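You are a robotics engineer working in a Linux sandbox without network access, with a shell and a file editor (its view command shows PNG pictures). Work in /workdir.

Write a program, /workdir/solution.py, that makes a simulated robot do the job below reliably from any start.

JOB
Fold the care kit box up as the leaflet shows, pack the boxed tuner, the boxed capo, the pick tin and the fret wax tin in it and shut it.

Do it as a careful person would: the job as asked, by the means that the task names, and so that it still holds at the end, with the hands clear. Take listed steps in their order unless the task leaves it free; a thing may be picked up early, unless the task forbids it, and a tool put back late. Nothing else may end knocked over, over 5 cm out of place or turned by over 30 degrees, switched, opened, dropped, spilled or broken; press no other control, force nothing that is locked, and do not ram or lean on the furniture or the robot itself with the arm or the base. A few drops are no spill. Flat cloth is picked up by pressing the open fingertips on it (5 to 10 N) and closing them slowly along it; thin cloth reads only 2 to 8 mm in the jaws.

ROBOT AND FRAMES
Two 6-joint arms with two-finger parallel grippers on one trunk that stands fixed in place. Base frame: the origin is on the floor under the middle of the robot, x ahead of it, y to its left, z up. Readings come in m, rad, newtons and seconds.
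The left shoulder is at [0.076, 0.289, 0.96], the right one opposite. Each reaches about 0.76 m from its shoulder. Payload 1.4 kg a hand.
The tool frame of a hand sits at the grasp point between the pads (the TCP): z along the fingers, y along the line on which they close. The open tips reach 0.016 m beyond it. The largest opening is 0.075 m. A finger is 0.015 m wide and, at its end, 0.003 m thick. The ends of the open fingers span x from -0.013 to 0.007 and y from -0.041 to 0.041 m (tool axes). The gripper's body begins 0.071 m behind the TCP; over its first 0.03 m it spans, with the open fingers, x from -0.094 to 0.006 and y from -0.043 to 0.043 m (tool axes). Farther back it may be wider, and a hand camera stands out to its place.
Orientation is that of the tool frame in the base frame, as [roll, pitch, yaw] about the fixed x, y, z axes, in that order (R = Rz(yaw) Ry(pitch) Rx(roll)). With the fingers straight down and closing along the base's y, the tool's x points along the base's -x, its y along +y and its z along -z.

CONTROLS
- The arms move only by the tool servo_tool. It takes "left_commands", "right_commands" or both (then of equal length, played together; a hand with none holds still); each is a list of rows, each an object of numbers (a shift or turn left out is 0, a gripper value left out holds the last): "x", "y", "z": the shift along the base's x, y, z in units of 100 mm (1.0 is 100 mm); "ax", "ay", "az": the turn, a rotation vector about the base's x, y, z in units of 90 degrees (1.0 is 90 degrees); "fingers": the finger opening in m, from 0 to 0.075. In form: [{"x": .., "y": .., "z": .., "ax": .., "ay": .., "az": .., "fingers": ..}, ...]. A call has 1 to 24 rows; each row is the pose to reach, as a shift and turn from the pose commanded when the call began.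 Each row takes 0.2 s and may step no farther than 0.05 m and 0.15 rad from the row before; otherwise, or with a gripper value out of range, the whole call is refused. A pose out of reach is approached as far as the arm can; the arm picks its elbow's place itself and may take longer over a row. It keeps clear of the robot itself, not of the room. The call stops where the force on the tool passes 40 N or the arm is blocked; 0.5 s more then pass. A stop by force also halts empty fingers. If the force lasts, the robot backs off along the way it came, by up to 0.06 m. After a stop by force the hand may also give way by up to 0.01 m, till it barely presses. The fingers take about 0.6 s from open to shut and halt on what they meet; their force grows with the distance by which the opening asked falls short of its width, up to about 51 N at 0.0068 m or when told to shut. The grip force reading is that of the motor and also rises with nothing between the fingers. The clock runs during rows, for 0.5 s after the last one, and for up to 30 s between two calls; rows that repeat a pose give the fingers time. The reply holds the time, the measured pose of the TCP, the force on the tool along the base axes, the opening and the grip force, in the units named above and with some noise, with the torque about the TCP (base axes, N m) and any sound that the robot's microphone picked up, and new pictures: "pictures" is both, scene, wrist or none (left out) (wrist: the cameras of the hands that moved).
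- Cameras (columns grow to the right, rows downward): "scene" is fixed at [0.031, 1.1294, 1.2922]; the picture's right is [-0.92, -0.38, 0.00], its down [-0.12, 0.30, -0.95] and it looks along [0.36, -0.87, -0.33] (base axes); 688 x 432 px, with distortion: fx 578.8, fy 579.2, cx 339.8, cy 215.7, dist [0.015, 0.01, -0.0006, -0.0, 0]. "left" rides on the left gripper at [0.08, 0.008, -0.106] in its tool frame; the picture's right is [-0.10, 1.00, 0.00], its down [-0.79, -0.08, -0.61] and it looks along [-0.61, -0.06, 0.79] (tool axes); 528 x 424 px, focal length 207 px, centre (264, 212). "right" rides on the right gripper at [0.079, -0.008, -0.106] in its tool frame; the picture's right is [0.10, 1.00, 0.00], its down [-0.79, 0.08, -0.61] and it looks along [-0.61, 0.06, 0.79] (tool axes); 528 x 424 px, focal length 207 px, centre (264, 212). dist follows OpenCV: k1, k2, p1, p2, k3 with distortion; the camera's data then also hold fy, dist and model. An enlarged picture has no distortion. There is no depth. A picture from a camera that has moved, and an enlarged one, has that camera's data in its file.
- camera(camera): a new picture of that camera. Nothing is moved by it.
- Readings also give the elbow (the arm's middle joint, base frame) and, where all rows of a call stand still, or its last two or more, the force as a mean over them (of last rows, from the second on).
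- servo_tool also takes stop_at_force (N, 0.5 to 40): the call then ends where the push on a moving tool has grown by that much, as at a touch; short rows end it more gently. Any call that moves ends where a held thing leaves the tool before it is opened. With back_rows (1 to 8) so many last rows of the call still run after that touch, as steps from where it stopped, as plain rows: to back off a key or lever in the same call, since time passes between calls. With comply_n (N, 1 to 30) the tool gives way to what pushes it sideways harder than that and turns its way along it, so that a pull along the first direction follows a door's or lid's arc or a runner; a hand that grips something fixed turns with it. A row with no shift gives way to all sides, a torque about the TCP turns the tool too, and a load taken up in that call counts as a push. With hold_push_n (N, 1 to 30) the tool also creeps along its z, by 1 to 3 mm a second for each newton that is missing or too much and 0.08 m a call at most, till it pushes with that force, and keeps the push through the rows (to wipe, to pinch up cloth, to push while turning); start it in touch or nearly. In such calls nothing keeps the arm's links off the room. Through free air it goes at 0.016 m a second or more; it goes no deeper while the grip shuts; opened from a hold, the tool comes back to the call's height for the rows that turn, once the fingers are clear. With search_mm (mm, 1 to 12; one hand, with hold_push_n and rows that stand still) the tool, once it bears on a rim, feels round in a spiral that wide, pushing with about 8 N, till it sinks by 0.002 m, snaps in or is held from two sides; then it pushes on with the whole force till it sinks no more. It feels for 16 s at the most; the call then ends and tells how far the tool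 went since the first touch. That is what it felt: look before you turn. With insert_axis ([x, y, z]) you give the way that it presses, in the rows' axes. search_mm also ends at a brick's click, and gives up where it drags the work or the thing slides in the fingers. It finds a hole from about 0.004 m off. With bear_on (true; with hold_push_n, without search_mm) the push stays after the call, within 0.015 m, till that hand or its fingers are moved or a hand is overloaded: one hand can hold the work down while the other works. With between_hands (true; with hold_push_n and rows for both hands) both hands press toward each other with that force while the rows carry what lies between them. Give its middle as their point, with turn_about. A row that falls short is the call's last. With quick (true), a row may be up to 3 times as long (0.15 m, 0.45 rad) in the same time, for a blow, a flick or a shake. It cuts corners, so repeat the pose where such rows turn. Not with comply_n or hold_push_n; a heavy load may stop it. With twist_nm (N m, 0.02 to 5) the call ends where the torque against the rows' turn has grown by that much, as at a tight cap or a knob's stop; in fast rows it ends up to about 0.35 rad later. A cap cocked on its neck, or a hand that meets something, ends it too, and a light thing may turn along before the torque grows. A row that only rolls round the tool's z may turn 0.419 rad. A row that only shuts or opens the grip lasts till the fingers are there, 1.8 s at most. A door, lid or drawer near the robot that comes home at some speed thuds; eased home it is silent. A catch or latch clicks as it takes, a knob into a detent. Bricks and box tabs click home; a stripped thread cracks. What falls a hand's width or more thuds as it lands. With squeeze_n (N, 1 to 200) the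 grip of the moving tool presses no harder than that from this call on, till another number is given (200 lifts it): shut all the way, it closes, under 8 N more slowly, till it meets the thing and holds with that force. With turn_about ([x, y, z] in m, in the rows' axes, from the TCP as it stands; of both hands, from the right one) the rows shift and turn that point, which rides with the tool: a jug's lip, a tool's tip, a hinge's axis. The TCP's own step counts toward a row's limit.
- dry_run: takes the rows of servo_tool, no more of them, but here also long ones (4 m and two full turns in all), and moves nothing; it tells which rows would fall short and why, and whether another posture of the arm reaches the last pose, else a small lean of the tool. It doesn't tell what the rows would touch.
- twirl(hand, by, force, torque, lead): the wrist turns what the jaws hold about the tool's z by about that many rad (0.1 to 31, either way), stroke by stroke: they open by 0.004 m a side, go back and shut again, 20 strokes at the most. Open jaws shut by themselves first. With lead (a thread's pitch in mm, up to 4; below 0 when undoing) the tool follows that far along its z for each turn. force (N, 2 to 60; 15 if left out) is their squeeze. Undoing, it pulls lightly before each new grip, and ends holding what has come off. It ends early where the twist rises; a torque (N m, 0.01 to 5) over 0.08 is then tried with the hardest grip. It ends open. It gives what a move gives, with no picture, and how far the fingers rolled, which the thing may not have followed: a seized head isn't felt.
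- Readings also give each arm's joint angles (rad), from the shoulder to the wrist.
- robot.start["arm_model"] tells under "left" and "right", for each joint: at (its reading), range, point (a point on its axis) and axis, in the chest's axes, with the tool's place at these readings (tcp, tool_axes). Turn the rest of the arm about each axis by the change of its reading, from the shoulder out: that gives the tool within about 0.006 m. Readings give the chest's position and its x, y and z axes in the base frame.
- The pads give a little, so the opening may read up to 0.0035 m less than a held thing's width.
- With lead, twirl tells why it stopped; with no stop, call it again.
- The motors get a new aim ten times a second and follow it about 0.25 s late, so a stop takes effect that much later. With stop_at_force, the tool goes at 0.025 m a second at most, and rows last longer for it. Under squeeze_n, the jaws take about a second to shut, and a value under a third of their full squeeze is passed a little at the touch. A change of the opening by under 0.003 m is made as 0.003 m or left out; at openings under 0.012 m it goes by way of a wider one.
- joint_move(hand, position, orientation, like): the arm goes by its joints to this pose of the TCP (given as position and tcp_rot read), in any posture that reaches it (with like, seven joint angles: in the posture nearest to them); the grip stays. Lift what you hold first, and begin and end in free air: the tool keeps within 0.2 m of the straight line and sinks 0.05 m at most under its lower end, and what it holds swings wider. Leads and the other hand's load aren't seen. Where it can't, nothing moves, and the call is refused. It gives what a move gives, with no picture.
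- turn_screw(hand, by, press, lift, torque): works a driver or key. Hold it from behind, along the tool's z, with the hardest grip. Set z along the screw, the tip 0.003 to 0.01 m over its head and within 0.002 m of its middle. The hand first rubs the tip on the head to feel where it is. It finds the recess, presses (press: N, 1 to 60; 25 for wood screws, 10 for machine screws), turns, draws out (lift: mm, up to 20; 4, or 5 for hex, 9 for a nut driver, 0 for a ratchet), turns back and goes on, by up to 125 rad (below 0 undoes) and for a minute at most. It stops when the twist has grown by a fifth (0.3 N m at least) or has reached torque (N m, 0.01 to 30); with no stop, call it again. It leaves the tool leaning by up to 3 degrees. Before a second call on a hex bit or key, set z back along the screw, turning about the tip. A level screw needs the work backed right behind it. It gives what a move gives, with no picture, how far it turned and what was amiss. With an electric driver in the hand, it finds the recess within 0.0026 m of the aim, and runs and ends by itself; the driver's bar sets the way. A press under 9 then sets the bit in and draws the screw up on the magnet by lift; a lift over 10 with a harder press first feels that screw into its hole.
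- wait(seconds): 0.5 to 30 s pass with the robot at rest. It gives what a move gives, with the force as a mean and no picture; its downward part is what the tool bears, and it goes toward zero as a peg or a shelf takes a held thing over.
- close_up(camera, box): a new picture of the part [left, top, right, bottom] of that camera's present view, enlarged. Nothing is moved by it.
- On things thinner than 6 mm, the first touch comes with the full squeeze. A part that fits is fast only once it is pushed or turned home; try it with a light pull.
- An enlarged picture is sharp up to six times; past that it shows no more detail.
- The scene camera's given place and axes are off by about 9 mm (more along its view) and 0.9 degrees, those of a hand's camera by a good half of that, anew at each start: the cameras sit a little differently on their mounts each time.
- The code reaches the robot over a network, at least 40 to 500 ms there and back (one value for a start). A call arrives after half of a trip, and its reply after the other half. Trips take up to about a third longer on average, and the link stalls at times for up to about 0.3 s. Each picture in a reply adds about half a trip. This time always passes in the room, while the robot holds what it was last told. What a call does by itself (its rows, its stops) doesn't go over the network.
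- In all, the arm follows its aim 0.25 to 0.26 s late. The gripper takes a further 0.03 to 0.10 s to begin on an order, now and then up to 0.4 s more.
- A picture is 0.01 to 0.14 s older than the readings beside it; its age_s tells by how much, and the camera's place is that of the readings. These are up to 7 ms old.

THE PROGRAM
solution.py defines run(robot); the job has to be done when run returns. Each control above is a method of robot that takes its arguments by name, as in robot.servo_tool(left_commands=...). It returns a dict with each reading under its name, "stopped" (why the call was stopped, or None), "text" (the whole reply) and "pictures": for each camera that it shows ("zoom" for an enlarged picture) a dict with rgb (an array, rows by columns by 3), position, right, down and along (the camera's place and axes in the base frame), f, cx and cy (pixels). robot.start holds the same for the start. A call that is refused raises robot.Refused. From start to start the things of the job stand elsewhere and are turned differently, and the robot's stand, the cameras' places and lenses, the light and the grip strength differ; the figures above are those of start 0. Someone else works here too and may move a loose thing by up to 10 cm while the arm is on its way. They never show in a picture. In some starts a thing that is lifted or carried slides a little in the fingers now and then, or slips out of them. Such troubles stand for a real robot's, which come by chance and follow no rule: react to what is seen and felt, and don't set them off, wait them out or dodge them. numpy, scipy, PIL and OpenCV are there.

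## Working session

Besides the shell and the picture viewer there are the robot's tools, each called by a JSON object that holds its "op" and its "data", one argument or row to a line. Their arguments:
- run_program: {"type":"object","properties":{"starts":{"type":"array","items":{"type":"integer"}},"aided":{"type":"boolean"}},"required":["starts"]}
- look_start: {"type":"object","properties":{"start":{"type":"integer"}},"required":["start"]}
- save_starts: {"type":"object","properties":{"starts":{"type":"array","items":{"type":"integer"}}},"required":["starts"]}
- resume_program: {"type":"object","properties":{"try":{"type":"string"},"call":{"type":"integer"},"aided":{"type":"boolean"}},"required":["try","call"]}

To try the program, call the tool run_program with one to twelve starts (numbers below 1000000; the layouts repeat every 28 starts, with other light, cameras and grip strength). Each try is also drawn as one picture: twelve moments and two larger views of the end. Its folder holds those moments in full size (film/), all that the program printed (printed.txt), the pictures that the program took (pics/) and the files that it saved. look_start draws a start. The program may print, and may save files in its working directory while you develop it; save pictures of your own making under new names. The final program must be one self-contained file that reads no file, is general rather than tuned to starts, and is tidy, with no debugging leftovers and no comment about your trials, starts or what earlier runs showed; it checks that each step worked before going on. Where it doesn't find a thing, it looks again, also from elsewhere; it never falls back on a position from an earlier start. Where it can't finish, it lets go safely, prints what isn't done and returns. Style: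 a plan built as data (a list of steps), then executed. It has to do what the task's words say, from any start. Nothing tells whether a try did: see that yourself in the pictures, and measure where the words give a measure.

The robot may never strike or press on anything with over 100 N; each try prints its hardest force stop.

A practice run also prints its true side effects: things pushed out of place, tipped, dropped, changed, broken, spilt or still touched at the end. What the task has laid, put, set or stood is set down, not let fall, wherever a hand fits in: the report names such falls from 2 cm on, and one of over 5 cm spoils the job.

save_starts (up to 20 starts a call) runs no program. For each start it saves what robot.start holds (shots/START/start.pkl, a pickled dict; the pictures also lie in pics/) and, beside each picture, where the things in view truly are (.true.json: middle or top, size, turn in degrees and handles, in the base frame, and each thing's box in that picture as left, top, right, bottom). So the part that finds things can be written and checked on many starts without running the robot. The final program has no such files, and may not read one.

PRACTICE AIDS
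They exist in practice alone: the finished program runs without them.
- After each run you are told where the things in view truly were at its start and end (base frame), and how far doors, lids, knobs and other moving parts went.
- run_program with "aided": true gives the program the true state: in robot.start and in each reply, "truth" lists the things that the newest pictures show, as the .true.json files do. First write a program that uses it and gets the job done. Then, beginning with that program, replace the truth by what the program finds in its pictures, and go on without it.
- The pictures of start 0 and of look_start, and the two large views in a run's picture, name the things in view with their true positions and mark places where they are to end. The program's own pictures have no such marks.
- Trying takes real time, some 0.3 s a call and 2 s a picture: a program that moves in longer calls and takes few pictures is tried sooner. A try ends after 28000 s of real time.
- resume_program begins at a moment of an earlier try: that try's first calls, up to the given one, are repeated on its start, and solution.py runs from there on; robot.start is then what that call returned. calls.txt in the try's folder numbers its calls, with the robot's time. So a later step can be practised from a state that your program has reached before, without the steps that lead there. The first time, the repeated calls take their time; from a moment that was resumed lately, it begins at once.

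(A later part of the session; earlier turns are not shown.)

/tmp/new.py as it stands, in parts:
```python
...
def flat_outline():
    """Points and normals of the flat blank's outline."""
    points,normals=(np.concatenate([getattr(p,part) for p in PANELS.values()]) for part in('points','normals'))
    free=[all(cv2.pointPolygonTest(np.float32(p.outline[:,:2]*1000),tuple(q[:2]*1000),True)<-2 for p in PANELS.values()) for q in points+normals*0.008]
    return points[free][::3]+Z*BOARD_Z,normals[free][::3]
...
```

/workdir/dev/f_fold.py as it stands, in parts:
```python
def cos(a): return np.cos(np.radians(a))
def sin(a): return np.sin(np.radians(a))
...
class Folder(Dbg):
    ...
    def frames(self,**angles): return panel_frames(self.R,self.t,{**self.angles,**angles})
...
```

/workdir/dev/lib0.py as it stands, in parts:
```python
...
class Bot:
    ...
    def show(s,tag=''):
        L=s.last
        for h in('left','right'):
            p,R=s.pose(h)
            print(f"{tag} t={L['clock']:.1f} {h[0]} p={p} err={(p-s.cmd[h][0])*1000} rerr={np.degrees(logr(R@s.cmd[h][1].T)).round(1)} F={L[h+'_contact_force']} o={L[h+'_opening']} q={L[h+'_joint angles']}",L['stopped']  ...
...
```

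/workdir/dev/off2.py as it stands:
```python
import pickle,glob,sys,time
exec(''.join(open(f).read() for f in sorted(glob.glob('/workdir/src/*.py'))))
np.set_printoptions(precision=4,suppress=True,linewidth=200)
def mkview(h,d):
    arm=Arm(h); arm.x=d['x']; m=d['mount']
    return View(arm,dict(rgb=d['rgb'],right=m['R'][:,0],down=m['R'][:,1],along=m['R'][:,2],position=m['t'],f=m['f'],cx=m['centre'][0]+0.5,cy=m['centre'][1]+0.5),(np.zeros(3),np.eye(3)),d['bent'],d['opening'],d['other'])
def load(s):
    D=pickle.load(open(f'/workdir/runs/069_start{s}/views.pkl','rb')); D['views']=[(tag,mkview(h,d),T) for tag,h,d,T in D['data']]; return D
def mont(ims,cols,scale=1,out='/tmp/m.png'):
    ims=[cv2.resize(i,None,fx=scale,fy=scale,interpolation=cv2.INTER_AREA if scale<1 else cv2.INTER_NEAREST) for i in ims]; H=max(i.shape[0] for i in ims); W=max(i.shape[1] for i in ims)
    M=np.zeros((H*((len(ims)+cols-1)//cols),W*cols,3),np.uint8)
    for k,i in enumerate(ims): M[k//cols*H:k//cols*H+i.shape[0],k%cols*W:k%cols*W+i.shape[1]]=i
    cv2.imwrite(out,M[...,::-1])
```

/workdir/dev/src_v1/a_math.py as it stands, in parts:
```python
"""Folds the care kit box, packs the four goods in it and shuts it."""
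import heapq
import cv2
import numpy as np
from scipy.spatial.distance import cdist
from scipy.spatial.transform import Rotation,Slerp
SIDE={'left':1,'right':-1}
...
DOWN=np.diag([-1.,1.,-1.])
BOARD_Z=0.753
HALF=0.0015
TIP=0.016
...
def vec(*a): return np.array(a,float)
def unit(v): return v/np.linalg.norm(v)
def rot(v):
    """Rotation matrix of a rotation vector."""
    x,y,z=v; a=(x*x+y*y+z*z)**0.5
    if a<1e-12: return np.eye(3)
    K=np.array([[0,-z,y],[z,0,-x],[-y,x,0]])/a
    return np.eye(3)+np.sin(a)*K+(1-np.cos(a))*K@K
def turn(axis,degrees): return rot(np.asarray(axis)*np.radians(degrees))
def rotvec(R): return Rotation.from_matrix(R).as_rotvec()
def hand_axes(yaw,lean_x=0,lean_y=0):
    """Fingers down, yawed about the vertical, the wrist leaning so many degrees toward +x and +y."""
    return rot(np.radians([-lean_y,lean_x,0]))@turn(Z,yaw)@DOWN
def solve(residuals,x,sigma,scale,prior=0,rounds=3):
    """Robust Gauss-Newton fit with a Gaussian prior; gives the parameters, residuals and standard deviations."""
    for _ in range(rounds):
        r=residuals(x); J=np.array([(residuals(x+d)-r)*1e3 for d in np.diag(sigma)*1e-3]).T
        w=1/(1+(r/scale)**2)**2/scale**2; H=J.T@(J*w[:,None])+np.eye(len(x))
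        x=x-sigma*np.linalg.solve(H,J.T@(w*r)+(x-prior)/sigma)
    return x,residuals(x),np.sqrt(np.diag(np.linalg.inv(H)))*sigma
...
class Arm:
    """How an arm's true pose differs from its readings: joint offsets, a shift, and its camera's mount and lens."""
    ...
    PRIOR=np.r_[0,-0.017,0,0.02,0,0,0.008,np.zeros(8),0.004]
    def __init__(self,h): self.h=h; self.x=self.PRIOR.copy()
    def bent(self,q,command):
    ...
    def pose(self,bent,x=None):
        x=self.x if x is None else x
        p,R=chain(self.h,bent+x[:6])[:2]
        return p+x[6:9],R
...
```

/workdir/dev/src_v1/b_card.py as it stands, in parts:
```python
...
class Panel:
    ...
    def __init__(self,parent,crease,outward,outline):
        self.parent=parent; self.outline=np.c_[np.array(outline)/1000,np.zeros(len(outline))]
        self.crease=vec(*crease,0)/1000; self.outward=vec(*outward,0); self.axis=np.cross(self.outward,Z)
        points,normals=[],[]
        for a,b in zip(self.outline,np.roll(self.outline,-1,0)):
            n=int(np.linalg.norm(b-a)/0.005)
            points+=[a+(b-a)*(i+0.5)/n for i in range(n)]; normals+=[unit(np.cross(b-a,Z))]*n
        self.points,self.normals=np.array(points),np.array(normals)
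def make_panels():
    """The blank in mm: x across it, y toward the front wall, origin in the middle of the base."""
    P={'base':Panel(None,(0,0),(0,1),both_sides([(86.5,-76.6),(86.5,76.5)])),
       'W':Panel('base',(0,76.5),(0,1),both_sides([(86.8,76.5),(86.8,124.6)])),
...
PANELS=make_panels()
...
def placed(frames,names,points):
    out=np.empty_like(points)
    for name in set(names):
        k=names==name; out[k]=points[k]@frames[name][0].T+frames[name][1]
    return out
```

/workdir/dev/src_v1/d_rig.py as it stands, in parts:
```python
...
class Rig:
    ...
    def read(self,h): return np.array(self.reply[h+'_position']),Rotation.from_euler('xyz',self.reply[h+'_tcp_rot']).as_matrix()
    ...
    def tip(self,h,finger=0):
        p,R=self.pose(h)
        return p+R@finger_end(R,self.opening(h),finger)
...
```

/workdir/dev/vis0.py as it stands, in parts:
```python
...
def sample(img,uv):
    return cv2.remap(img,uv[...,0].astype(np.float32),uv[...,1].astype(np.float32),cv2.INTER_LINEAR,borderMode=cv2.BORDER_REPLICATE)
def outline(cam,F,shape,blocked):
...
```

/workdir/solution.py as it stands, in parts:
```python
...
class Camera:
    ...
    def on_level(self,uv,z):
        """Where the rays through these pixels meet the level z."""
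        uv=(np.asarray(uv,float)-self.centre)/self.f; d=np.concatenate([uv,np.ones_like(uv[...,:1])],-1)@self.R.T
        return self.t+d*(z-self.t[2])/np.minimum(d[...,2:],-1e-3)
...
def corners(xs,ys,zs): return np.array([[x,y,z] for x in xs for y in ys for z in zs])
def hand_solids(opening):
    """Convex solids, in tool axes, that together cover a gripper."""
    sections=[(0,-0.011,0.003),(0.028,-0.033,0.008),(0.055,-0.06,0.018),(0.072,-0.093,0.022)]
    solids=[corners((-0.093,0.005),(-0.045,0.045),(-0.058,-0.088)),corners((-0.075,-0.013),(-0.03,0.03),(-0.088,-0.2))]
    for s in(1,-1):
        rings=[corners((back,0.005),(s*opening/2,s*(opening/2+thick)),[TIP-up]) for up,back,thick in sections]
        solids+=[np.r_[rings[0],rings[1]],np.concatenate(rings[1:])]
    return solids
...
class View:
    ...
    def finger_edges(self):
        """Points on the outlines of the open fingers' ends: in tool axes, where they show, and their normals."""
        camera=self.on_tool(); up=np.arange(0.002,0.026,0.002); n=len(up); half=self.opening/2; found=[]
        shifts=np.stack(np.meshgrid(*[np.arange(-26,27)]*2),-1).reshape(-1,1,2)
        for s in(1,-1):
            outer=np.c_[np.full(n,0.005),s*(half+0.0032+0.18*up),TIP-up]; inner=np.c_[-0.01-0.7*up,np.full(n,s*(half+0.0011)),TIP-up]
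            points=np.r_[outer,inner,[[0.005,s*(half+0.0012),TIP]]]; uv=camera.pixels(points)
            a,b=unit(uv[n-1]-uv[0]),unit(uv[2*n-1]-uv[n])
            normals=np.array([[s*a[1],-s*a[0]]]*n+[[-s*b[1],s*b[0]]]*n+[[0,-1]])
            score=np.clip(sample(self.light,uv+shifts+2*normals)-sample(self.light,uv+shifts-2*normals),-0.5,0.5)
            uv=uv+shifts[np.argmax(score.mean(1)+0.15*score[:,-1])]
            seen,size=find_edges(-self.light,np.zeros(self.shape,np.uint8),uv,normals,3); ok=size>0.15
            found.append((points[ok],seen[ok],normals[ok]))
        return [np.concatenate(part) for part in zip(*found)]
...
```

```bash
cd /workdir && python3 - <<'E'
s=open('src/a_math.py').read()
s=s.replace('BOARD_Z=0.753\n','TABLE_Z=0.74\nBOARD_Z=0.753\nBOARD_HALF=np.array([0.17,0.39])\n')
s=s.replace("def unit(v)","def cos(degrees): return np.cos(np.radians(degrees))\ndef sin(degrees): return np.sin(np.radians(degrees))\ndef corners(*values): return np.array(list(itertools.product(*values)),float)\ndef unit(v)")
s=s.replace("import heapq\n","import heapq\nimport itertools\nfrom collections import namedtuple\n")
s=s.replace("def hand_axes(","def heading(direction): return np.degrees(np.arctan2(direction[1],direction[0]))\ndef hand_axes(")
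open('src/a_math.py','w').write(s)
s=open('src/b_card.py').read()
s=s.replace("        self.points,self.normals=np.array(points),np.array(normals)\n","        self.points,self.normals=np.array(points),np.array(normals)\n        self.bounds=ConvexHull(self.outline[:,:2]).equations\n    def covers(self,points,margin=0.0): return (points[:,:2]@self.bounds[:,:2].T+self.bounds[:,2]<margin).all(1)\n")
s+='''def flat_outline():
    """Points and normals of the flat blank's outline, at the board's level."""
    points=np.concatenate([panel.points for panel in PANELS.values()]); normals=np.concatenate([panel.normals for panel in PANELS.values()])
    outer=~np.any([panel.covers(points+normals*0.008,0.002) for panel in PANELS.values()],0)
    return points[outer][::3]+Z*BOARD_Z,normals[outer][::3]
class Swing:
    """The plane in which a flap turns, so many mm along its crease."""
    def __init__(self,frames,name,along):
        panel=PANELS[name]; R,t=frames[panel.parent]
        self.origin=t+R@(panel.crease+np.abs(panel.axis)*along/1000); self.out,self.up,self.axis=R@panel.outward,R[:,2],R@panel.axis
    def ray(self,angle): return self.out*cos(angle)+self.up*sin(angle)
    def way(self,angle): return self.ray(angle+90)
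    def back(self,angle,radius): return self.origin+self.ray(angle)*radius-self.way(angle)*HALF
class Board:
    """The packing board, which lies on the table."""
    def __init__(self,x,y,yaw): self.yaw,self.R,self.t=yaw,turn(Z,yaw),vec(x,y,0)
    def local(self,points): return (points-self.t)@self.R
    def beyond(self,points):
        """How far points lie outside the board's edge; below zero over the board."""
        return np.max(np.abs(self.local(points)[...,:2])-BOARD_HALF,-1)
    def level(self,points,margin=0.0): return np.where(self.beyond(points)<margin,BOARD_Z,TABLE_Z)
    def leaflet_gap(self,balls):
        """How far the balls stay from the place behind the board where the leaflet leans."""
        x,y,z=self.local(balls[:,:3]).T
        return np.min(np.maximum(0.18+0.45*(z-TABLE_Z)-0.9*x,np.abs(y)-0.25)-balls[:,3])
    def outline(self,camera):
        """Points and normals of the board's edge as a camera sees it, in the board's axes."""
        along=np.linspace(-0.95,0.95,20); eye=self.local(camera.t); points,normals=[],[]
        for normal in(X,-X,Y,-Y):
            edge=(normal+np.outer(along,np.cross(Z,normal)))*vec(*BOARD_HALF,0)
            points.append(edge+Z*(TABLE_Z if (eye-edge[0])@normal>0 else BOARD_Z)); normals+=[normal]*len(along)
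        return np.concatenate(points),np.array(normals)
    def rests(self,point,solid):
        """Heights and tips with which a solid can rest here: on the board, on the table, or leaning on the edge."""
        local=self.local(point); k=np.argmax(np.abs(local[:2])-BOARD_HALF); out=self.R[:,k]*np.sign(local[k])
        beyond,reach,high=self.beyond(point),np.max(solid@out),np.max(solid[:,2])
        if beyond<0.005: yield BOARD_Z+high,np.eye(3)
        if beyond>reach-0.005: yield TABLE_Z+high,np.eye(3)
        if -0.002<beyond<reach+0.006:
            slope=min(0.6,(BOARD_Z-TABLE_Z)/(reach+max(0,beyond-0.3*high)))
            yield TABLE_Z+reach*slope+high*np.sqrt(1-slope**2),rot(np.cross(Z,out)*np.arcsin(slope))
class Good:
    """One of the things to pack: its size in mm, how much a tint speaks for it, and its pose once it has been seen."""
    def __init__(self,name,size,colour):
        self.name,self.half,self.colour=name,vec(*size)/2000,colour; self.round=size[0]==size[1]; self.p,self.R=None,np.eye(3)
        ring=[(cos(a),sin(a)) for a in range(0,360,10)] if self.round else corners((1,-1),(1,-1))
        self.solid=np.array([(x,y,z) for x,y in ring for z in(1,-1)])*self.half
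        self.radius=np.hypot(*self.solid[0,:2])
    def points(self): return self.p+self.solid@self.R.T
    def postures(self):
        """Ways for the good to lie on a level top, and how unlikely they are."""
        yaws=[turn(Z,a) for a in range(0,180,30)]
        if self.round: return [(0,np.eye(3))]+[(0.5,yaw@turn(X,90)) for yaw in yaws]
        return [(0,yaw) for yaw in yaws]+[(0.5,yaw@turn(axis,90)) for yaw in yaws for axis in(X,Y)]
    def gap(self,balls):
        local=np.abs((balls[:,:3]-self.p)@self.R)
        if self.round: local=np.c_[np.hypot(local[:,0],local[:,1]),np.zeros(len(local)),local[:,2]]
        return np.min(np.linalg.norm(np.maximum(local-self.half,0),axis=1)-balls[:,3])
def make_goods():
    goods=[Good('boxed tuner',(60,42,22),lambda red,blue:np.minimum(blue,-1.5*red)/0.2),
           Good('boxed capo',(66,36,18),lambda red,blue:(red+0.8*blue)/0.2),
           Good('pick tin',(48,48,17),lambda red,blue:(-blue-0.22)/0.2),
           Good('fret wax tin',(44,44,18),lambda red,blue:(-red-np.maximum(blue,0))/0.13)]
    return {good.name:good for good in goods}
'''
open('src/b_card.py','w').write(s)
s=open('src/a_math.py').read()
s=s.replace("from scipy.spatial.distance","from scipy.spatial import ConvexHull\nfrom scipy.spatial.distance").replace("self.x=self.PRIOR.copy()","self.x=self.PRIOR.copy(); self.board_tint=vec(0,-0.12)")
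open('src/a_math.py','w').write(s)
E
cat > src/c_see.py <<'E'
class Camera:
    """A pinhole camera; the columns of R are the picture's right, its down, and the way it looks."""
    def __init__(self,R,t,f,centre): self.R,self.t,self.f,self.centre=R,t,f,centre
    def moved(self,x): return Camera(rot(x[3:6])@self.R,self.t+x[:3],self.f,self.centre)
    def carried(self,p,R): return Camera(R@self.R,p+R@self.t,self.f,self.centre)
    def local(self,points): return (points-self.t)@self.R
    def pixels(self,points):
        q=self.local(points)
        return q[...,:2]/np.maximum(q[...,2:],1e-3)*self.f+self.centre
    def rays(self,uv): return np.c_[(uv-self.centre)/self.f,np.ones(len(uv))]@self.R.T
    def on_level(self,uv,z):
        """Where the rays through these pixels meet the level z."""
        rays=self.rays(uv)
        return self.t+rays*(z-self.t[2])/np.minimum(rays[:,2:],-1e-3)
    def fill_hull(self,image,points):
        points=points[self.local(points)[:,2]>0.01]
        if len(points)>2: cv2.fillConvexPoly(image,cv2.convexHull(np.round(np.clip(self.pixels(points),-4000,4000)).astype(np.int32)),1)
def hand_solids(opening):
    """Convex solids, in tool axes, that together cover a gripper."""
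    sections=[(0,-0.011,0.003),(0.028,-0.033,0.008),(0.055,-0.06,0.018),(0.072,-0.093,0.022)]
    solids=[corners((-0.093,0.005),(-0.045,0.045),(-0.058,-0.088)),corners((-0.075,-0.013),(-0.03,0.03),(-0.088,-0.2))]
    for s in(1,-1):
        rings=[corners((back,0.005),(s*opening/2,s*(opening/2+thick)),[TIP-up]) for up,back,thick in sections]
        solids+=[np.r_[rings[0],rings[1]],np.concatenate(rings[1:])]
    return solids
def sample(image,uv,outside=None):
    """An image's values at a grid of pixels; beyond its border the given value, or else the nearest one."""
    if not uv.size: return np.zeros(uv.shape[:-1])
    uv=np.clip(uv,-9999,9999).astype(np.float32); border={'borderMode':cv2.BORDER_REPLICATE} if outside is None else {'borderValue':outside}
    return cv2.remap(image,uv[...,0],uv[...,1],cv2.INTER_LINEAR,**border)
def falls(image,uv,normals,reach):
    """How steeply an image falls along the normals, at each whole pixel within reach of the points."""
    profile=sample(image,uv[:,None]+np.arange(-reach-1,reach+2)[:,None]*normals[:,None])
    return profile[:,:-2]-profile[:,2:]
def peaks(strength):
    """For each row, the offset of its peak from its middle, the nearer peaks being preferred, and its height."""
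    reach=strength.shape[1]//2; steps=np.arange(1-reach,reach)
    k=np.argmax(strength[:,1:-1]*(1-0.4*(steps/(reach-1))**2),1); i=np.arange(len(k))
    a,b,c=strength[i,k],strength[i,k+1],strength[i,k+2]
    return steps[k]+np.clip(0.5*(a-c)/np.minimum(a-2*b+c,-1e-6),-1,1),b
class View:
    """A hand camera's picture with the arms' state at that moment."""
    def __init__(self,arm,picture,read,bent,opening,other):
        self.arm,self.bent,self.opening,self.other=arm,bent,opening,other
        self.rgb=np.asarray(picture['rgb']); self.shape=self.rgb.shape[:2]; p,R=read
        axes=np.array([picture['right'],picture['down'],picture['along']]).T
        self.mount=Camera(R.T@axes,R.T@(picture['position']-p),picture['f'],vec(picture['cx'],picture['cy'])-0.5)
        smooth=cv2.GaussianBlur(self.rgb.astype(np.float32),(0,0),0.7)
        self.warmth=np.log((smooth[...,0]+15)/(smooth[...,2]+15)); self.light=np.log(smooth.sum(2)+60)
        self.tint=np.log((smooth[...,::2]+5)/(smooth[...,1:2]+5))
    def on_tool(self,x=None):
        x=self.arm.x if x is None else x
        camera=self.mount.moved(x[9:15]); camera.f*=1+x[15]
        return camera
    def camera(self,x=None): return self.on_tool(x).carried(*self.arm.pose(self.bent,x))
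    def hidden(self,grow=4,solids=()):
        """Mask of the picture's border and of what the two hands, and these solids in the room, cover."""
        own=np.pad(np.zeros(np.subtract(self.shape,2),np.uint8),1,constant_values=1); far=np.zeros_like(own); p,R,opening=self.other
        for solid in hand_solids(self.opening): self.on_tool().fill_hull(own,solid)
        for solid in solids: self.camera().fill_hull(far,solid)
        for solid in hand_solids(opening)+[corners((-0.02,0.1),(-0.02,0.02),(-0.1,-0.13))]: self.camera().fill_hull(far,p+solid@R.T)
        return np.float32(cv2.dilate(own,None,iterations=grow)|cv2.dilate(far,None,iterations=grow+3))
    def finger_edges(self):
        """Points on the outlines of the open fingers' ends: in tool axes, where they show, and their normals."""
        camera=self.on_tool(); up=np.arange(0.002,0.026,0.002); n=len(up); half=self.opening/2; found=[]
        shifts=corners(range(-26,27),range(-26,27))[:,None]
        for s in(1,-1):
            outer=np.c_[np.full(n,0.005),s*(half+0.0032+0.18*up),TIP-up]; inner=np.c_[-0.01-0.7*up,np.full(n,s*(half+0.0011)),TIP-up]
            points=np.r_[outer,inner,[[0.005,s*(half+0.0012),TIP]]]; uv=camera.pixels(points)
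            a,b=unit(uv[n-1]-uv[0]),unit(uv[2*n-1]-uv[n])
            normals=np.array([[s*a[1],-s*a[0]]]*n+[[-s*b[1],s*b[0]]]*n+[[0,-1]])
            score=np.clip(sample(self.light,uv+shifts+2*normals)-sample(self.light,uv+shifts-2*normals),-0.5,0.5)
            uv=uv+shifts[np.argmax(score.mean(1)+0.15*score[:,-1])]
            offset,size=peaks(-falls(self.light,uv,normals,4)); ok=size>0.15
            found.append((points[ok],(uv+offset[:,None]*normals)[ok],normals[ok]))
        return [np.concatenate(part) for part in zip(*found)]
def clear_of(hidden,uv): return sample(hidden,uv[None],1.0)[0]==0
def misses(camera,points,seen,normals): return np.sum((camera.pixels(points)-seen)*normals,1)
def card_depth(camera,frames,uv):
    """The depth at which each pixel's ray first meets the card."""
    rays=camera.rays(uv); depth=np.full(len(uv),np.inf)
    for name,(R,t) in frames.items():
        eye,ways=(camera.t-t)@R,rays@R; far=-eye[2]/(ways[:,2]+1e-12)
        hit=(far>0)&(far<depth)&PANELS[name].covers(eye+ways*far[:,None],0.0005); depth[hit]=far[hit]
    return depth
class Edges(namedtuple('Edges','names points uv normals on_board')):
    """Points of the card's edges: panels, unfolded places, pixels, normals there, and whether the board lies behind."""
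    def only(self,chosen): return Edges(*(part[chosen] for part in self))
    def misses(self,camera,frames): return misses(camera,placed(frames,self.names,self.points),self.uv,self.normals)
    def contrast(self,view,reach):
        """How much each pixel near the points looks like the edge; one is a plain edge."""
        warmth,light=(falls(image,self.uv,self.normals,reach) for image in(view.warmth,view.light))
        return np.where(self.on_board[:,None],warmth/0.08,np.maximum(np.abs(light)/0.14,np.abs(warmth)/0.1))
    def matched(self,view,reach):
        """The points that have an edge of the picture within reach, with the pixels of these edges."""
        offset,size=peaks(self.contrast(view,reach+1))
        return self._replace(uv=self.uv+offset[:,None]*self.normals).only(size>0.6)
def card_edges(camera,frames,hidden,board=None,panels=PANELS):
    """The edges of these panels that the camera sees against something farther away."""
    parts=[]
    for name in panels:
        panel=PANELS[name]; R,t=frames[name]; flat=panel.points+Z*HALF*np.sign((camera.t-t)@R[:,2])
        parts.append(([name]*len(flat),flat,flat@R.T+t,panel.normals@R.T*0.001,np.cross(Z,panel.normals)@R.T*0.001))
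    names,points,room,out,along=map(np.concatenate,zip(*parts)); uv=camera.pixels(room); depth=camera.local(room)[:,2]
    normals=(camera.pixels(room+along)-uv)[:,::-1]*[1,-1]; length=np.linalg.norm(normals,axis=1)+1e-9
    normals*=(np.sign(np.sum(normals*(camera.pixels(room+out)-uv),1))/length)[:,None]
    behind=card_depth(camera,frames,np.concatenate([uv+d*normals for d in(-1,4,7)])).reshape(3,-1)-depth
    shows=(depth>0.04)&(length>0.25)&(behind[0]>-0.003)&(behind[1:].min(0)>0.014)&clear_of(hidden,uv)&clear_of(hidden,uv+4*normals)
    bare=np.isinf(behind[1:].min(0))
    if board:
        beyond=board.beyond(camera.on_level(uv+3*normals,BOARD_Z)); shows&=~bare|(np.abs(beyond-0.003)>0.006); bare&=beyond<0
    return Edges(names,points,uv,normals,bare).only(shows)
def best_place(views,outlines,guess,spans,steps,width,polarity=1):
    """The score and the place (x, y, yaw) near a guess at which outlines (points, normals) best part warm from cold."""
    xs,ys,yaws=(middle+np.arange(-span,span+step/2,step) for middle,span,step in zip(guess,spans,steps))
    shifts=corners(xs,ys,[0])[:,None]; places=[]
    images=[np.where(view.hidden(10),np.float32(np.nan),cv2.GaussianBlur(view.warmth,(0,0),width*250)) for view in views]
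    for yaw in yaws:
        score=np.zeros(len(shifts))
        for view,image,(points,normals) in zip(views,images,outlines):
            inner,outer=(sample(image,view.camera().pixels(shifts+(points+s*width*normals)@turn(Z,yaw).T),np.nan) for s in(-1,1))
            score+=np.nansum(np.clip(polarity*(inner-outer),-0.2,0.2),1)/max(len(points),40)/len(views)
        places.append((score.max(),(*shifts[np.argmax(score),0,:2],yaw)))
    return max(places)
def search_board(views,near):
    """The packing board, and how well it shows."""
    place=(*near,0)
    for spans,steps,width in(((0.13,0.24,8),(0.012,0.012,4),0.012),((0.014,0.014,3),(0.002,0.002,0.75),0.004)):
        score,place=best_place(views,[Board(*place).outline(view.camera()) for view in views],place,spans,steps,width,-1)
    return Board(*place),score
def align(view,frames):
    """Finds the flat blank's edges in a picture whose aim may be some degrees off; None where too few show."""
    start=view.camera(); hidden=view.hidden(10); edges=card_edges(start,frames,hidden)
    if len(edges.uv)<25: return None
    room=placed(frames,edges.names,edges.points); soft=cv2.GaussianBlur(view.warmth,(0,0),2.5); steps=np.arange(-8,9)
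    def score(x):
        uv=start.moved(x).pixels(room)[None]
        return np.clip(sample(soft,uv-5*edges.normals)-sample(soft,uv+5*edges.normals),-0.3,0.3).mean()
    x=max((np.r_[0,0,0,start.R@np.radians(w)] for w in corners(steps,steps,steps[::2]*0.7)),key=score)
    for reach in(14,10,7,5,3,3):
        edges=card_edges(start.moved(x),frames,hidden); found=edges.matched(view,reach)
        if len(found.uv)<20: return None
        x,r,_=solve(lambda y:found.misses(start.moved(y),frames),x,np.r_[[0.015]*3,[0.07]*3],reach/3)
    found=found.only(np.abs(r)<1.2)
    return found if len(found.uv)>max(20,0.55*len(edges.uv)) else None
def calibrate(arms,shots,place):
    """Fits both arms' errors and the flat blank's place (x, y, yaw) to the shots (view, card edges, finger edges)."""
    def residuals(x):
        R,t=turn(Z,x[34]),vec(x[32],x[33],BOARD_Z+HALF); out=[]
        for view,edges,fingers in shots:
            own=x[:16] if view.arm.h=='left' else x[16:32]
            out+=[misses(view.camera(own),edges.points@R.T+t,edges.uv,edges.normals)*0.4,misses(view.on_tool(own),*fingers)]
        return np.concatenate(out)
    x=np.r_[arms['left'].x,arms['right'].x,place]; prior=np.r_[Arm.PRIOR,Arm.PRIOR,place]
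    for scale in(30,8,2,1): x,r,_=solve(residuals,x,np.r_[Arm.SIGMA,Arm.SIGMA,0.05,0.05,10],scale,prior,2)
    arms['left'].x,arms['right'].x=x[:16],x[16:32]
    for arm in arms.values():
        arm.board_tint=np.median(np.concatenate([sample(view.tint,(edges.uv+7*edges.normals)[None])[0] for view,edges,_ in shots if view.arm is arm]),0)
    return x[32:],np.median(np.abs(r))
def find_good(good,view,board,hidden):
    """The poses that explain patches of the good's colour in a picture, each with its misfit in pixels."""
    camera=view.camera(); ways=np.array([(cos(a),sin(a)) for a in range(0,360,10)]); found=[]
    colour=good.colour(*np.moveaxis(view.tint-view.arm.board_tint,2,0))
    mask=cv2.morphologyEx(np.uint8((colour>1)&(view.hidden(1)==0)),cv2.MORPH_OPEN,None)
    count,labels=cv2.connectedComponents(cv2.dilate(mask,None,iterations=2)); labels*=mask
    for k in np.flatnonzero(np.bincount(labels.ravel(),minlength=count)[1:]>60)+1:
        patch=np.argwhere(labels==k)[:,::-1]; outer=patch[np.argmax(patch@ways.T,0)]; level=camera.on_level(outer,BOARD_Z+0.012)
        middle=(level.min(0)+level.max(0))/2; size=cv2.contourArea(np.float32(level[:,:2]))/good.radius**2
        free=clear_of(hidden,outer+3*ways); reach=np.sum(outer*ways,1)+1.2
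        if not 0.6<size<8 or free.sum()<18 or board.beyond(middle)>0.17: continue
        def fit(doubt,p,R):
            def residuals(x): return (np.max(camera.pixels(p+x[:3]+good.solid@(rot(x[3:])@R).T)@ways.T,0)-reach)[free]
            x=np.zeros(6)
            for scale in(10,3,1.5): x,r,_=solve(residuals,x,vec(0.02,0.02,0.0004,0.012,0.012,0.5),scale,rounds=2)
            return doubt+np.minimum(np.abs(r),4).mean(),p+x[:3],rot(x[3:])@R
        level_fits=[fit(doubt,vec(*middle[:2],board.level(middle,0.01)+np.abs(R[2])@good.half),R)+(doubt,R) for doubt,R in good.postures()]
        _,p,R,doubt,posture=min(level_fits,key=lambda f:f[0]); R=turn(Z,np.degrees(rotvec(R@posture.T)[2]))@posture
        found.append(min((fit(doubt,vec(*p[:2],z),tip@R) for z,tip in board.rests(p,good.solid@R.T)),key=lambda f:f[0]))
    return found
E
cat > /tmp/a.py <<'E'
exec(open('/workdir/dev/off2.py').read())
import json
for s in (2,3,4,9,11,13):
    D=load(s); T=D['T']; off=D['t']-T['box']['centre']; off[2]=0
    V=[v for tag,v,_ in D['views']]
    B,sc=search_board([v for tag,v,_ in D['views'] if tag=='over'],D['t'][:2]-[0,0.05]); b=T['packing board']
    print(s,'board',round(sc,3),((B.t-off-b['centre'])[:2]*1000).round())
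    P,N=flat_outline(); P=(P+N*0.01)@D['R'].T+D['t']*[1,1,0]
    for h in SIDE:
        vs=[v for v in V if v.arm.h==h]; c=[]
        for v in vs:
            uv=v.camera().pixels(P); c+=list(sample(v.tint,uv[None])[0][clear_of(v.hidden(),uv)])
        for v in vs: v.arm.board_tint=np.median(c,0)
    for g in make_goods().values():
        t=T[g.name]; c=np.array(t['centre'])+off; o=f'  {g.name[-5:]} t{t["tilt"]}'; far=''
        for tag,v,_ in D['views']:
            for e,p,R in find_good(g,v,B,v.hidden(4)):
                if np.linalg.norm(p-c)>0.02: far+=f' !{e:.1f}@{((p-B.t)*100).round()[:2]}'
                elif tag==g.name: o+=f' | {e:.1f} {((p-c)*1000).round().astype(int)} t{np.degrees(np.arccos(abs(R[2,2]))):.0f}'+('' if g.round else ' y%.0f'%((heading(R[:,0])-t['yaw']+90)%180-90))
                else: far+=f' {e:.1f}/{np.linalg.norm(p-c)*1000:.0f}/t{np.degrees(np.arccos(abs(R[2,2]))):.0f}'
        print(o,'||',far)
E
time python3 /tmp/a.py
```

```text
2 board 0.064 [-3. -1.]
  tuner t0 | 1.2 [ 0 -1  0] t0 y1 | 0.8 [-1  2  0] t0 y0 ||  0.7/1/t0 0.7/4/t0 0.7/4/t0 0.9/13/t0
   capo t15 | 0.7 [0 0 1] t16 y-0 | 0.4 [-1  3 -1] t14 y-0 ||  0.6/3/t14 0.6/3/t16 0.5/1/t15 0.4/3/t14 0.6/17/t20
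  k tin t0 | 0.4 [0 1 0] t0 | 0.6 [0 0 0] t0 ||  0.3/1/t0 0.3/2/t0
  x tin t19 | 0.7 [ 0 -1 -6] t0 | 1.0 [1 1 1] t21 ||  0.6/4/t20 0.6/2/t20
3 board 0.048 [-1. -4.]
  tuner t0 | 1.3 [ 0 -2  0] t0 y2 | 0.9 [0 0 0] t0 y0 ||  0.9/4/t0 0.9/2/t0 1.7/6/t0
   capo t0 | 0.7 [ 1 -3  0] t0 y1 | 0.5 [ 1 -4  0] t0 y1 ||  0.7/4/t0 0.4/10/t0 0.3/19/t0
  k tin t0 | 0.5 [5 0 0] t0 | 0.7 [5 1 0] t0 ||  0.7/11/t0 !1.2@[  7. -27.] 0.3/6/t0 !1.9@[-22. -39.] !2.5@[-17. -37.] 0.3/6/t0 !2.6@[-20. -13.] !2.4@[-19.  -9.] !2.7@[-19.  -2.] 1.3/4/t0 !2.2@[  8. -31.]
  x tin t0 | 0.8 [ 3 -1  0] t0 | 1.5 [5 0 0] t0 ||  0.4/5/t0 1.2/4/t0 1.0/5/t0
4 board 0.079 [-1.  1.]
  tuner t0 | 0.8 [-1  0  0] t0 y-0 | 0.6 [0 3 0] t0 y1 ||  0.5/3/t0 0.4/2/t0 0.4/1/t0 0.5/3/t0 1.2/11/t0
   capo t0 | 1.0 [ 0 -3  0] t0 y-0 | 1.1 [0 0 0] t0 y-1 ||  0.6/2/t0 0.7/5/t0 0.7/4/t0
  k tin t23 | 0.4 [ 2 -5 -1] t19 | 0.8 [ 4 -3  0] t21 ||  0.5/3/t20 0.6/5/t23 0.7/5/t19 0.7/4/t21
  x tin t20 | 0.8 [ 2 -3 -1] t17 | 1.1 [ 2 -1  0] t19 ||  0.6/2/t18 0.7/12/t0 0.8/4/t17 0.7/2/t20
9 board 0.056 [1. 0.]
  tuner t0 | 0.6 [ 0 -1  0] t0 y1 | 0.7 [0 0 0] t0 y0 ||  0.6/2/t0 0.6/2/t0 0.4/3/t0 0.9/13/t0 !0.8@[ 6. 26.]
   capo t0 | 0.9 [ 2 -2  0] t0 y2 | 0.7 [2 0 0] t0 y-0 ||  0.7/3/t0 0.4/6/t0
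  k tin t21 | 0.5 [ 5 -2  0] t19 | 0.7 [7 0 1] t21 ||  0.6/4/t19 0.6/6/t21 0.8/4/t19 1.6/5/t21
  x tin t26 | 1.0 [2 1 0] t25 | 1.1 [3 1 1] t28 ||  0.6/2/t23 0.4/7/t27 0.9/3/t24
11 board 0.077 [-2. -2.]
  tuner t0 | 0.8 [-3 -3  0] t0 y1 | 0.8 [-4  1  0] t0 y1 ||  0.6/5/t0 0.4/4/t0 0.6/2/t0 0.4/10/t0
   capo t17 | 0.9 [-2 -2  0] t17 y0 | 0.7 [-2 -2  0] t17 y2 ||  0.5/6/t19 0.7/4/t17 !0.7@[-5. 36.] 1.0/19/t0
  k tin t0 | 0.4 [ 4 -2  0] t0 | 0.5 [5 1 0] t0 ||  !1.9@[-22.  13.] 0.5/4/t0 !2.7@[-18.  25.] 0.5/13/t0 0.4/2/t0 !2.4@[-23. -41.] 0.4/3/t0 0.5/5/t0 1.7/5/t0
  x tin t0 | 0.7 [ 4 -1  0] t0 | 0.8 [3 0 0] t0 ||  0.9/16/t0 0.4/1/t0 0.5/3/t0 0.9/3/t0 1.0/5/t0
13 board 0.058 [-1.  2.]
  tuner t0 | 0.9 [-2  0  0] t0 y1 | 0.7 [-2 -1  0] t0 y2 ||  0.6/5/t0 0.7/1/t0 0.4/1/t0 0.8/2/t0 0.9/18/t0
   capo t0 | 0.8 [-1 -1  0] t0 y0 | 0.5 [-1 -2  0] t0 y2 ||  0.7/2/t0 0.7/2/t0 0.5/3/t0 !0.9@[-8. 42.]
  k tin t0 | 0.4 [5 4 1] t0 | 0.4 [4 4 1] t0 ||  !2.1@[ -2. -35.] 0.5/6/t0 0.4/5/t0
  x tin t0 | 0.4 [3 3 0] t0 | 0.4 [4 2 0] t0 ||  0.5/6/t0 2.6/15/t90
real	0m7.165s
user	0m7.581s
sys	0m0.258s
```

```bash
cd /workdir && cut -c1-230 runs/059_start10/printed.txt | head -40; cut -c1-200 runs/064_start10/printed.txt | head -70; cut -c1-200 runs/067_start10/printed.txt | head -40;  cut -c1-200 runs/068_start10/printed.txt | head -20
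```

```text
  audit 75 151 [32.4 76.4 52. ] est [33.6 79.8 51.4] [-18.2  48.4  22.3] est [-16.4  51.1  21.4]
190 roll [37. 77. 56.][37.5 72.9 51.6] A[-16.5  51.1  21.3]: tip[36.2 75.2 51.6] F[-4 -2  8] o65 g0 W=90 T=25 I=119 F=86 N=86 FF=? NF=90 box(390,28,-6)
  audit 62 139 [32.6 76.5 52.2] est [34.5 81.6 50.1] [-18.4  50.5  21.3] est [-16.1  54.6  19.3]
194 roll [37. 77. 54.][38.2 74.5 50.1] A[-16.1  54.6  19.3]: tip[37.6 75.9 50.1] F[-5 -8 13] o65 g0 W=90 T=26 I=122 F=86 N=86 FF=? NF=90 box(390,29,-6 tilt 1)
  audit 71 151 [33.6 76.5 51.3] est [34.3 81.8 48.5] [-18.9  53.7  20.4] est [-18.  58.  18.]
199 roll [37. 77. 54.][37.6 74.5 48.5] A[-18.2  58.   17.9]: tip[37.2 75.8 48.6] F[ -6 -11  18] o66 g1 W=90 T=28 I=124 F=87 N=87 FF=? NF=90 box(390,29,-7 tilt 1)
  audit 75 152 [33.5 76.5 50.6] est [34.9 80.7 47.5] [-19.7  56.2  19.4] est [-18.4  59.6  17. ]
201 roll [37. 76. 54.][37.8 73.3 47.7] A[-18.6  59.5  16.8]: tip[37.1 75.7 47.7] F[ -8 -10  22] o66 g2 W=90 T=31 I=125 F=87 N=87 FF=? NF=90 box(390,29,-7 tilt 1)
  audit 59 136 [32.8 75.7 48.9] est [35.5 79.7 47.8] [-21.3  59.5  16.6] est [-19.4  63.1  17.1]
203 roll [37. 74. 53.][37.7 72.  48.1] A[-19.6  63.   17. ]: tip[37.1 74.8 48.1] F[-10  -9  24] o66 g2 W=90 T=39 I=125 F=87 N=87 FF=? NF=90 box(391,30,-7 tilt 1)
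  audit 57 125 [33.9 74.4 48.9] est [35.9 78.9 45.4] [-22.3  64.1  17.8] est [-20.4  67.8  15. ]
205 roll [37. 72. 52.][37.4 71.  45.5] A[-20.7  67.7  14.9]: tip[37.2 73.3 45.6] F[-11  -8  25] o66 g3 W=90 T=49 I=123 F=88 N=88 FF=? NF=90 box(391,30,-7 tilt 1)
  audit 59 113 [33.6 73.  48.6] est [37.8 78.1 43.5] [-23.2  66.1  17.6] est [-19.1  71.3  12.8]
207 roll [37. 71. 50.][38.7 70.1 43.5] A[-19.4  71.2  12.6]: tip[39.  71.4 43.7] F[-10  -9  24] o66 g3 W=91 T=59 I=120 F=88 N=88 FF=? NF=90 box(392,31,-7 tilt 1)
  >> heard click, click
  audit 55 104 [33.8 69.7 46.5] est [40.8 72.2 44.3] [-23.3  66.   15.8] est [-15.9  68.   12.8]
212 roll [37. 70. 49.][41.2 64.2 44.6] A[-16.4  68.   12.6]: tip[41.5 68.  44.7] F[-6 -7 20] o66 g5 W=90 T=81 I=99 F=89 N=89 FF=? NF=90 box(393,32,-8)
214 free: tip[-14.3  45.3 112.3] F[-1  0 -3] o65 g0 W=90 T=80 I=99 F=? N=? FF=? NF=90 box(394,32,-8)
0.4473684210526316 [0.3799 0.0383 0.7545]
217 end: W=90 T=80 I=99 F=? N=? FF=? NF=90 FB=? NB=? box(394,32,-8)
0.7582781456953642 [0.3853 0.0356 0.7545]
NW right 1 [ 0.  0. 83.]
[ -65.9 -217.1   -1.4] [-133.4 -216.9   -3.8]
221 grip: tip[ -65.2 -216.7   -1.6] F[-5  4 27] o56 g2 NW=1 box(394,32,-8)
222 tilt 0.054: tip[ -69.3 -216.8    0.5] F[ 1  3 22] o50 g9 NW=28 box(394,32,-8)
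0.813953488372093 [0.3863 0.0356 0.7545]
223 up: tip[-100.6 -216.2   60.6] F[2 1 0] o75 g0 NW=8 box(394,32,-8)
NW right 1 [ 0.  0. 83.]
[ -65.2 -216.9   -1.3] [-133.8 -216.7   -3.1]
227 grip: tip[ -64.5 -216.1   -0.8] F[-3  4 24] o56 g5 NW=9 box(394,32,-8)
228 tilt 0.050: tip[ -71.2 -217.5    2.1] F[ 2  4 20] o46 g2 NW=49 box(395,31,-8)
0.8819875776397516 [0.387  0.0361 0.7545]
229 up: tip[-102.2 -215.9   58.8] F[3 2 0] o74 g0 NW=21 box(394,31,-8)
NW right -1 hold [  28.3 -135.8   15.8] [-16. -19.  -7.]
235 mid: tip[-107.5 -216.4   17.2] F[-3  2 -6] o60 g2 NW=47 box(395,31,-8)
236 top: tip[ -55.1 -218.3   10.4] F[-6  2  5] o60 g1 NW=152 box(394,30,-7)
238 free: tip[ -84.8 -217.2   64.2] F[ 1 -1 -2] o60 g0 NW=91 box(395,28,-7)
0.9719626168224299 [0.3849 0.0336 0.7545]
FW right 1 [ -0.  -0. -96.]
[  57.4 -217.3   -2.5] [ 124.8 -217.4   -5.9]
243 grip: tip[  59.4 -217.1   -2.3] F[ 5 -2 27] o62 g17 FW=1 box(396,29,-7)
244 tilt 0.054: tip[  59.6 -218.1   -3.8] F[-2 -2 27] o58 g12 FW=32 box(396,30,-7)
0.9883720930232558 [0.3868 0.0335 0.7545]
245 up: tip[  99.4 -214.8   61.5] F[-6  0  0] o75 g0 FW=10 box(396,30,-7)
FW right 1 [ -0.  -0. -96.]
[  57.2 -218.    -0.7] [ 126.  -218.1   -3.8]
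249 grip: tip[  58.3 -217.1   -1.7] F[ 4 -1 26] o63 g17 FW=10 box(397,30,-6)
250 tilt 0.050: tip[  59.  -217.7   -4.6] F[-5 -4 29] o54 g8 FW=55 box(397,30,-6)
0.9880952380952381 [0.3869 0.0339 0.7545]
251 up: tip[ 101.1 -216.5   60.8] F[-6 -1  0] o75 g0 FW=24 box(397,30,-6)
FW right 1 hold [ -32.8 -134.4   15.2] [-22. -30. -49.]
255 mid: tip[ 109.9 -216.9   17.8] F[ 7 -2 -5] o60 g1 FW=50 box(397,29,-6)
256 top: tip[  50.8 -219.     5.8] F[5 0 2] o60 g1 FW=167 box(398,28,-7)
258 free: tip[  85.4 -216.4   62.5] F[ 0  0 -2] o60 g0 FW=101 box(400,25,-7)
0.8796992481203008 [0.3915 0.0277 0.7545]
LF right -1 [ 0.  0. -7.]
[ -11.3 -249.8   -1.1] [ -11.1 -317.6   -3. ]
263 grip: tip[ -10.9 -250.    -1.2] F[ 1 -2 22] o56 g3 LF=0 box(400,26,-7)
264 tilt 0.054: tip[ -10.9 -250.1    0.6] F[ 1  0 23] o49 g0 LF=1 box(400,26,-7)
0.9090909090909091 [0.3898 0.0297 0.7545]
265 up: tip[  -7.2 -288.    60.2] F[ 4  0 -1] o75 g0 LF=1 box(400,26,-7)
LF right -1 [ 0.  0. -7.]
[ -11.4 -248.1   -0.8] [ -11.2 -315.6   -3.4]
269 grip: tip[ -11.5 -249.3   -0.9] F[ 2 -2 23] o57 g7 LF=1 box(399,24,-7)
270 tilt 0.052: tip[ -12.  -254.     0.4] F[ 0  0 23] o49 g7 LF=40 box(399,25,-7)
0.8862275449101796 [0.3899 0.0289 0.7545]
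271 up: tip[  -8.8 -285.3   59. ] F[ 3  0 -1] o75 g0 LF=16 box(399,25,-7)
LF right -1 hold [  -2.  -130.9   15.5] [-15.   1.  -7.]
277 mid: tip[ -10.2 -295.8   21.3] F[ 0 -5 -4] o60 g2 LF=34 box(399,25,-7)
278 top: tip[ -10.9 -254.9   27. ] F[-5 -4  2] o60 g2 LF=110 box(399,25,-7)
280 free: tip[  -9.9 -268.5   66.6] F[ 0  0 -2] o60 g0 LF=65 box(399,26,-7)
0.8552631578947368 [0.3888 0.0274 0.7545]
('FW', 1, -10) hold [ 0.  -2.3 14.6] [-35. -31. -91.]
287 lifted: tip[  80.2 -138.4  126.2] F[-5 -6 -4] o3 g9 B=50 L=? NW=? FW=102 LF=65 box(400,26,-7)
290 free: tip[  68.8 -197.4  133.6] F[ 0 -1 -2] o30 g0 B=20 L=? NW=? FW=101 LF=? box(399,25,-8)
292 up: tip[ -1.5 -59.5 175. ] F[-5 -4 -2] o0 g44 B=89 L=10 box(399,25,-8)
296 up: tip[ -1.  -62.4 170.9] F[-2 -2 -1] o0 g44 B=89 L=8 FB=? NB=90 box(399,25,-8)
298 free: tip[   0.5 -244.   161.2] F[ 1  0 -2] o0 g45 B=43 L=? NW=? FW=? LF=64 box(399,25,-8)
301 end: NW=? FW=101 LF=64 B=? L=0 box(399,25,-8)
0.6423357664233577 [0.3934 0.0303 0.7545]
309 half: tip[ -2.3 -16.2  71.5] F[-1 -1  3] o0 g44 B=90 L=66 NW=91 FW=101 LF=64 box(400,29,-7)
309    : tip[-0.9 82.  20.6] F[-3  0  2] o0 g44  box(400,29,-7)
310 beside: tip[ -1.6  89.  109.9] F[ 1  0 -2] o65 g0 B=90 L=67 NW=91 FW=? LF=64 box(401,30,-7)
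0.5746606334841629 [0.3937 0.0366 0.7545] [88, 69, 63]
311 landed: tip[-2.3 35.5 94.5] F[0 1 2] o65 g0 B=90 L=67 NW=91 FW=? LF=64 box(401,29,-7)
314 propped: tip[ -3.  -80.2  37.3] F[-2 -1  2] o0 g44 B=90 L=67 NW=91 FW=? LF=64 box(402,30,-7)
316 flap 67 65: tip[-0.9 76.  86.1] F[-3  1  1] o47 g0 B=90 L=65 NW=91 FW=? LF=66 box(402,32,-7)
316    : tip[ -0.5 -79.3  37.1] F[-4 -2  1] o0 g44  box(402,32,-7)
320 flap 66 80: tip[-2.9 69.6 85.8] F[ 5 -1  0] o37 g0 B=90 L=67 NW=91 FW=? LF=72 box(400,31,-7)
320    : tip[ -1.2 -79.9  36.3] F[-2 -2  0] o0 g44  box(400,31,-7)
322 flap 66 95: tip[-2.5 63.7 83.1] F[4 0 0] o34 g0 B=89 L=68 NW=91 FW=? LF=85 box(401,31,-7)
322    : tip[ -0.8 -79.9  37.3] F[ 2 -1  0] o0 g45  box(401,31,-7)
324 flap 66 108: tip[-1.6 58.2 82.2] F[0 3 0] o30 g1 B=88 L=68 NW=91 FW=? LF=100 box(401,31,-8)
324    : tip[ -1.2 -80.   36.9] F[-3 -4  2] o0 g44  box(401,31,-8)
327 flap 72 108: tip[ 0.  61.1 67.1] F[-5  4  2] o30 g0 B=88 L=74 NW=91 FW=? LF=100 box(402,32,-8)
327    : tip[ -1.5 -79.5  36.3] F[-2 -4  1] o0 g45  box(402,32,-8)
329 flap 78 104: tip[ 0.8 64.  53.1] F[0 2 4] o30 g0 B=88 L=80 NW=91 FW=? LF=95 box(403,32,-8)
329    : tip[ -0.8 -80.6  36.2] F[ 1 -2  1] o0 g44  box(403,32,-8)
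330 out: tip[-0.2 27.3 82.4] F[ 4 -1  3] o66 g5 B=85 L=74 NW=91 FW=? LF=62 box(403,46,-8)
335 shut: tip[-0.9 43.9 59.6] F[-4  3  0] o65 g1 B=90 L=83 NW=90 FW=? LF=-27 box(403,40,-8)
338 shut: tip[-0.4 46.8 49.1] F[-2  1  2] o65 g1 B=90 L=88 NW=90 FW=? LF=-32 box(402,40,-8)
342 shut: tip[-0.9 43.6 45.3] F[ 1  2 20] o65 g0 B=89 L=92 NW=90 FW=? LF=-52 box(402,40,-8)
345 free: tip[-1.  44.2 43. ] F[ 4 -2 -1] o65 g0 B=88 L=96 NW=90 FW=? LF=-70 box(402,40,-8)
346 free: tip[-1.1 44.3 77. ] F[ 1  0 -2] o65 g0 B=86 L=80 NW=90 FW=? LF=-24 box(402,41,-8)
347 free: tip[ -1.4  43.5 137.8] F[ 1  0 -2] o65 g0 B=81 L=61 NW=90 FW=? LF=-24 box(402,46,-8)
349 free: tip[ -1.4  43.5 137.8] F[ 1  0 -2] o65 g0 B=81 L=61 NW=90 FW=? LF=-23 box(402,47,-8)
352 end: B=? L=? NW=90 FW=? LF=-18 box(418,222,7)
334 shut: tip[-1.9 45.1 66.1] F[-2  0 -2] o29 g0 B=87 L=86 NW=91 FW=? LF=91 box(403,35,-8)
338 shut: tip[-0.5 42.6 60.3] F[0 0 2] o30 g0 B=87 L=87 NW=91 FW=? LF=91 box(403,33,-9)
341 shut: tip[-0.3 43.8 49. ] F[-5  2  1] o29 g0 B=87 L=92 NW=91 FW=? LF=88 box(404,32,-9)
343 shut: tip[-1.9 45.4 44.6] F[-3  3  3] o29 g0 B=88 L=93 NW=91 FW=? LF=87 box(403,33,-9)
346 free: tip[-1.6 46.7 48.7] F[ 1 -1 -2] o29 g0 B=88 L=94 NW=91 FW=? LF=86 box(403,33,-9)
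347 free: tip[-1.5 45.3 81.8] F[ 1  0 -2] o29 g0 B=88 L=94 NW=91 FW=? LF=86 box(403,33,-9)
348 free: tip[ -0.1  44.7 141.6] F[ 6 -4  0] o29 g0 B=88 L=94 NW=91 FW=100 LF=86 box(403,33,-9)
350 free: tip[ -0.1  44.7 141.6] F[ 6 -4  0] o29 g0 B=88 L=94 NW=91 FW=100 LF=86 box(403,33,-9)
351 end: B=88 L=94 NW=91 FW=? LF=86 box(403,33,-9)
```

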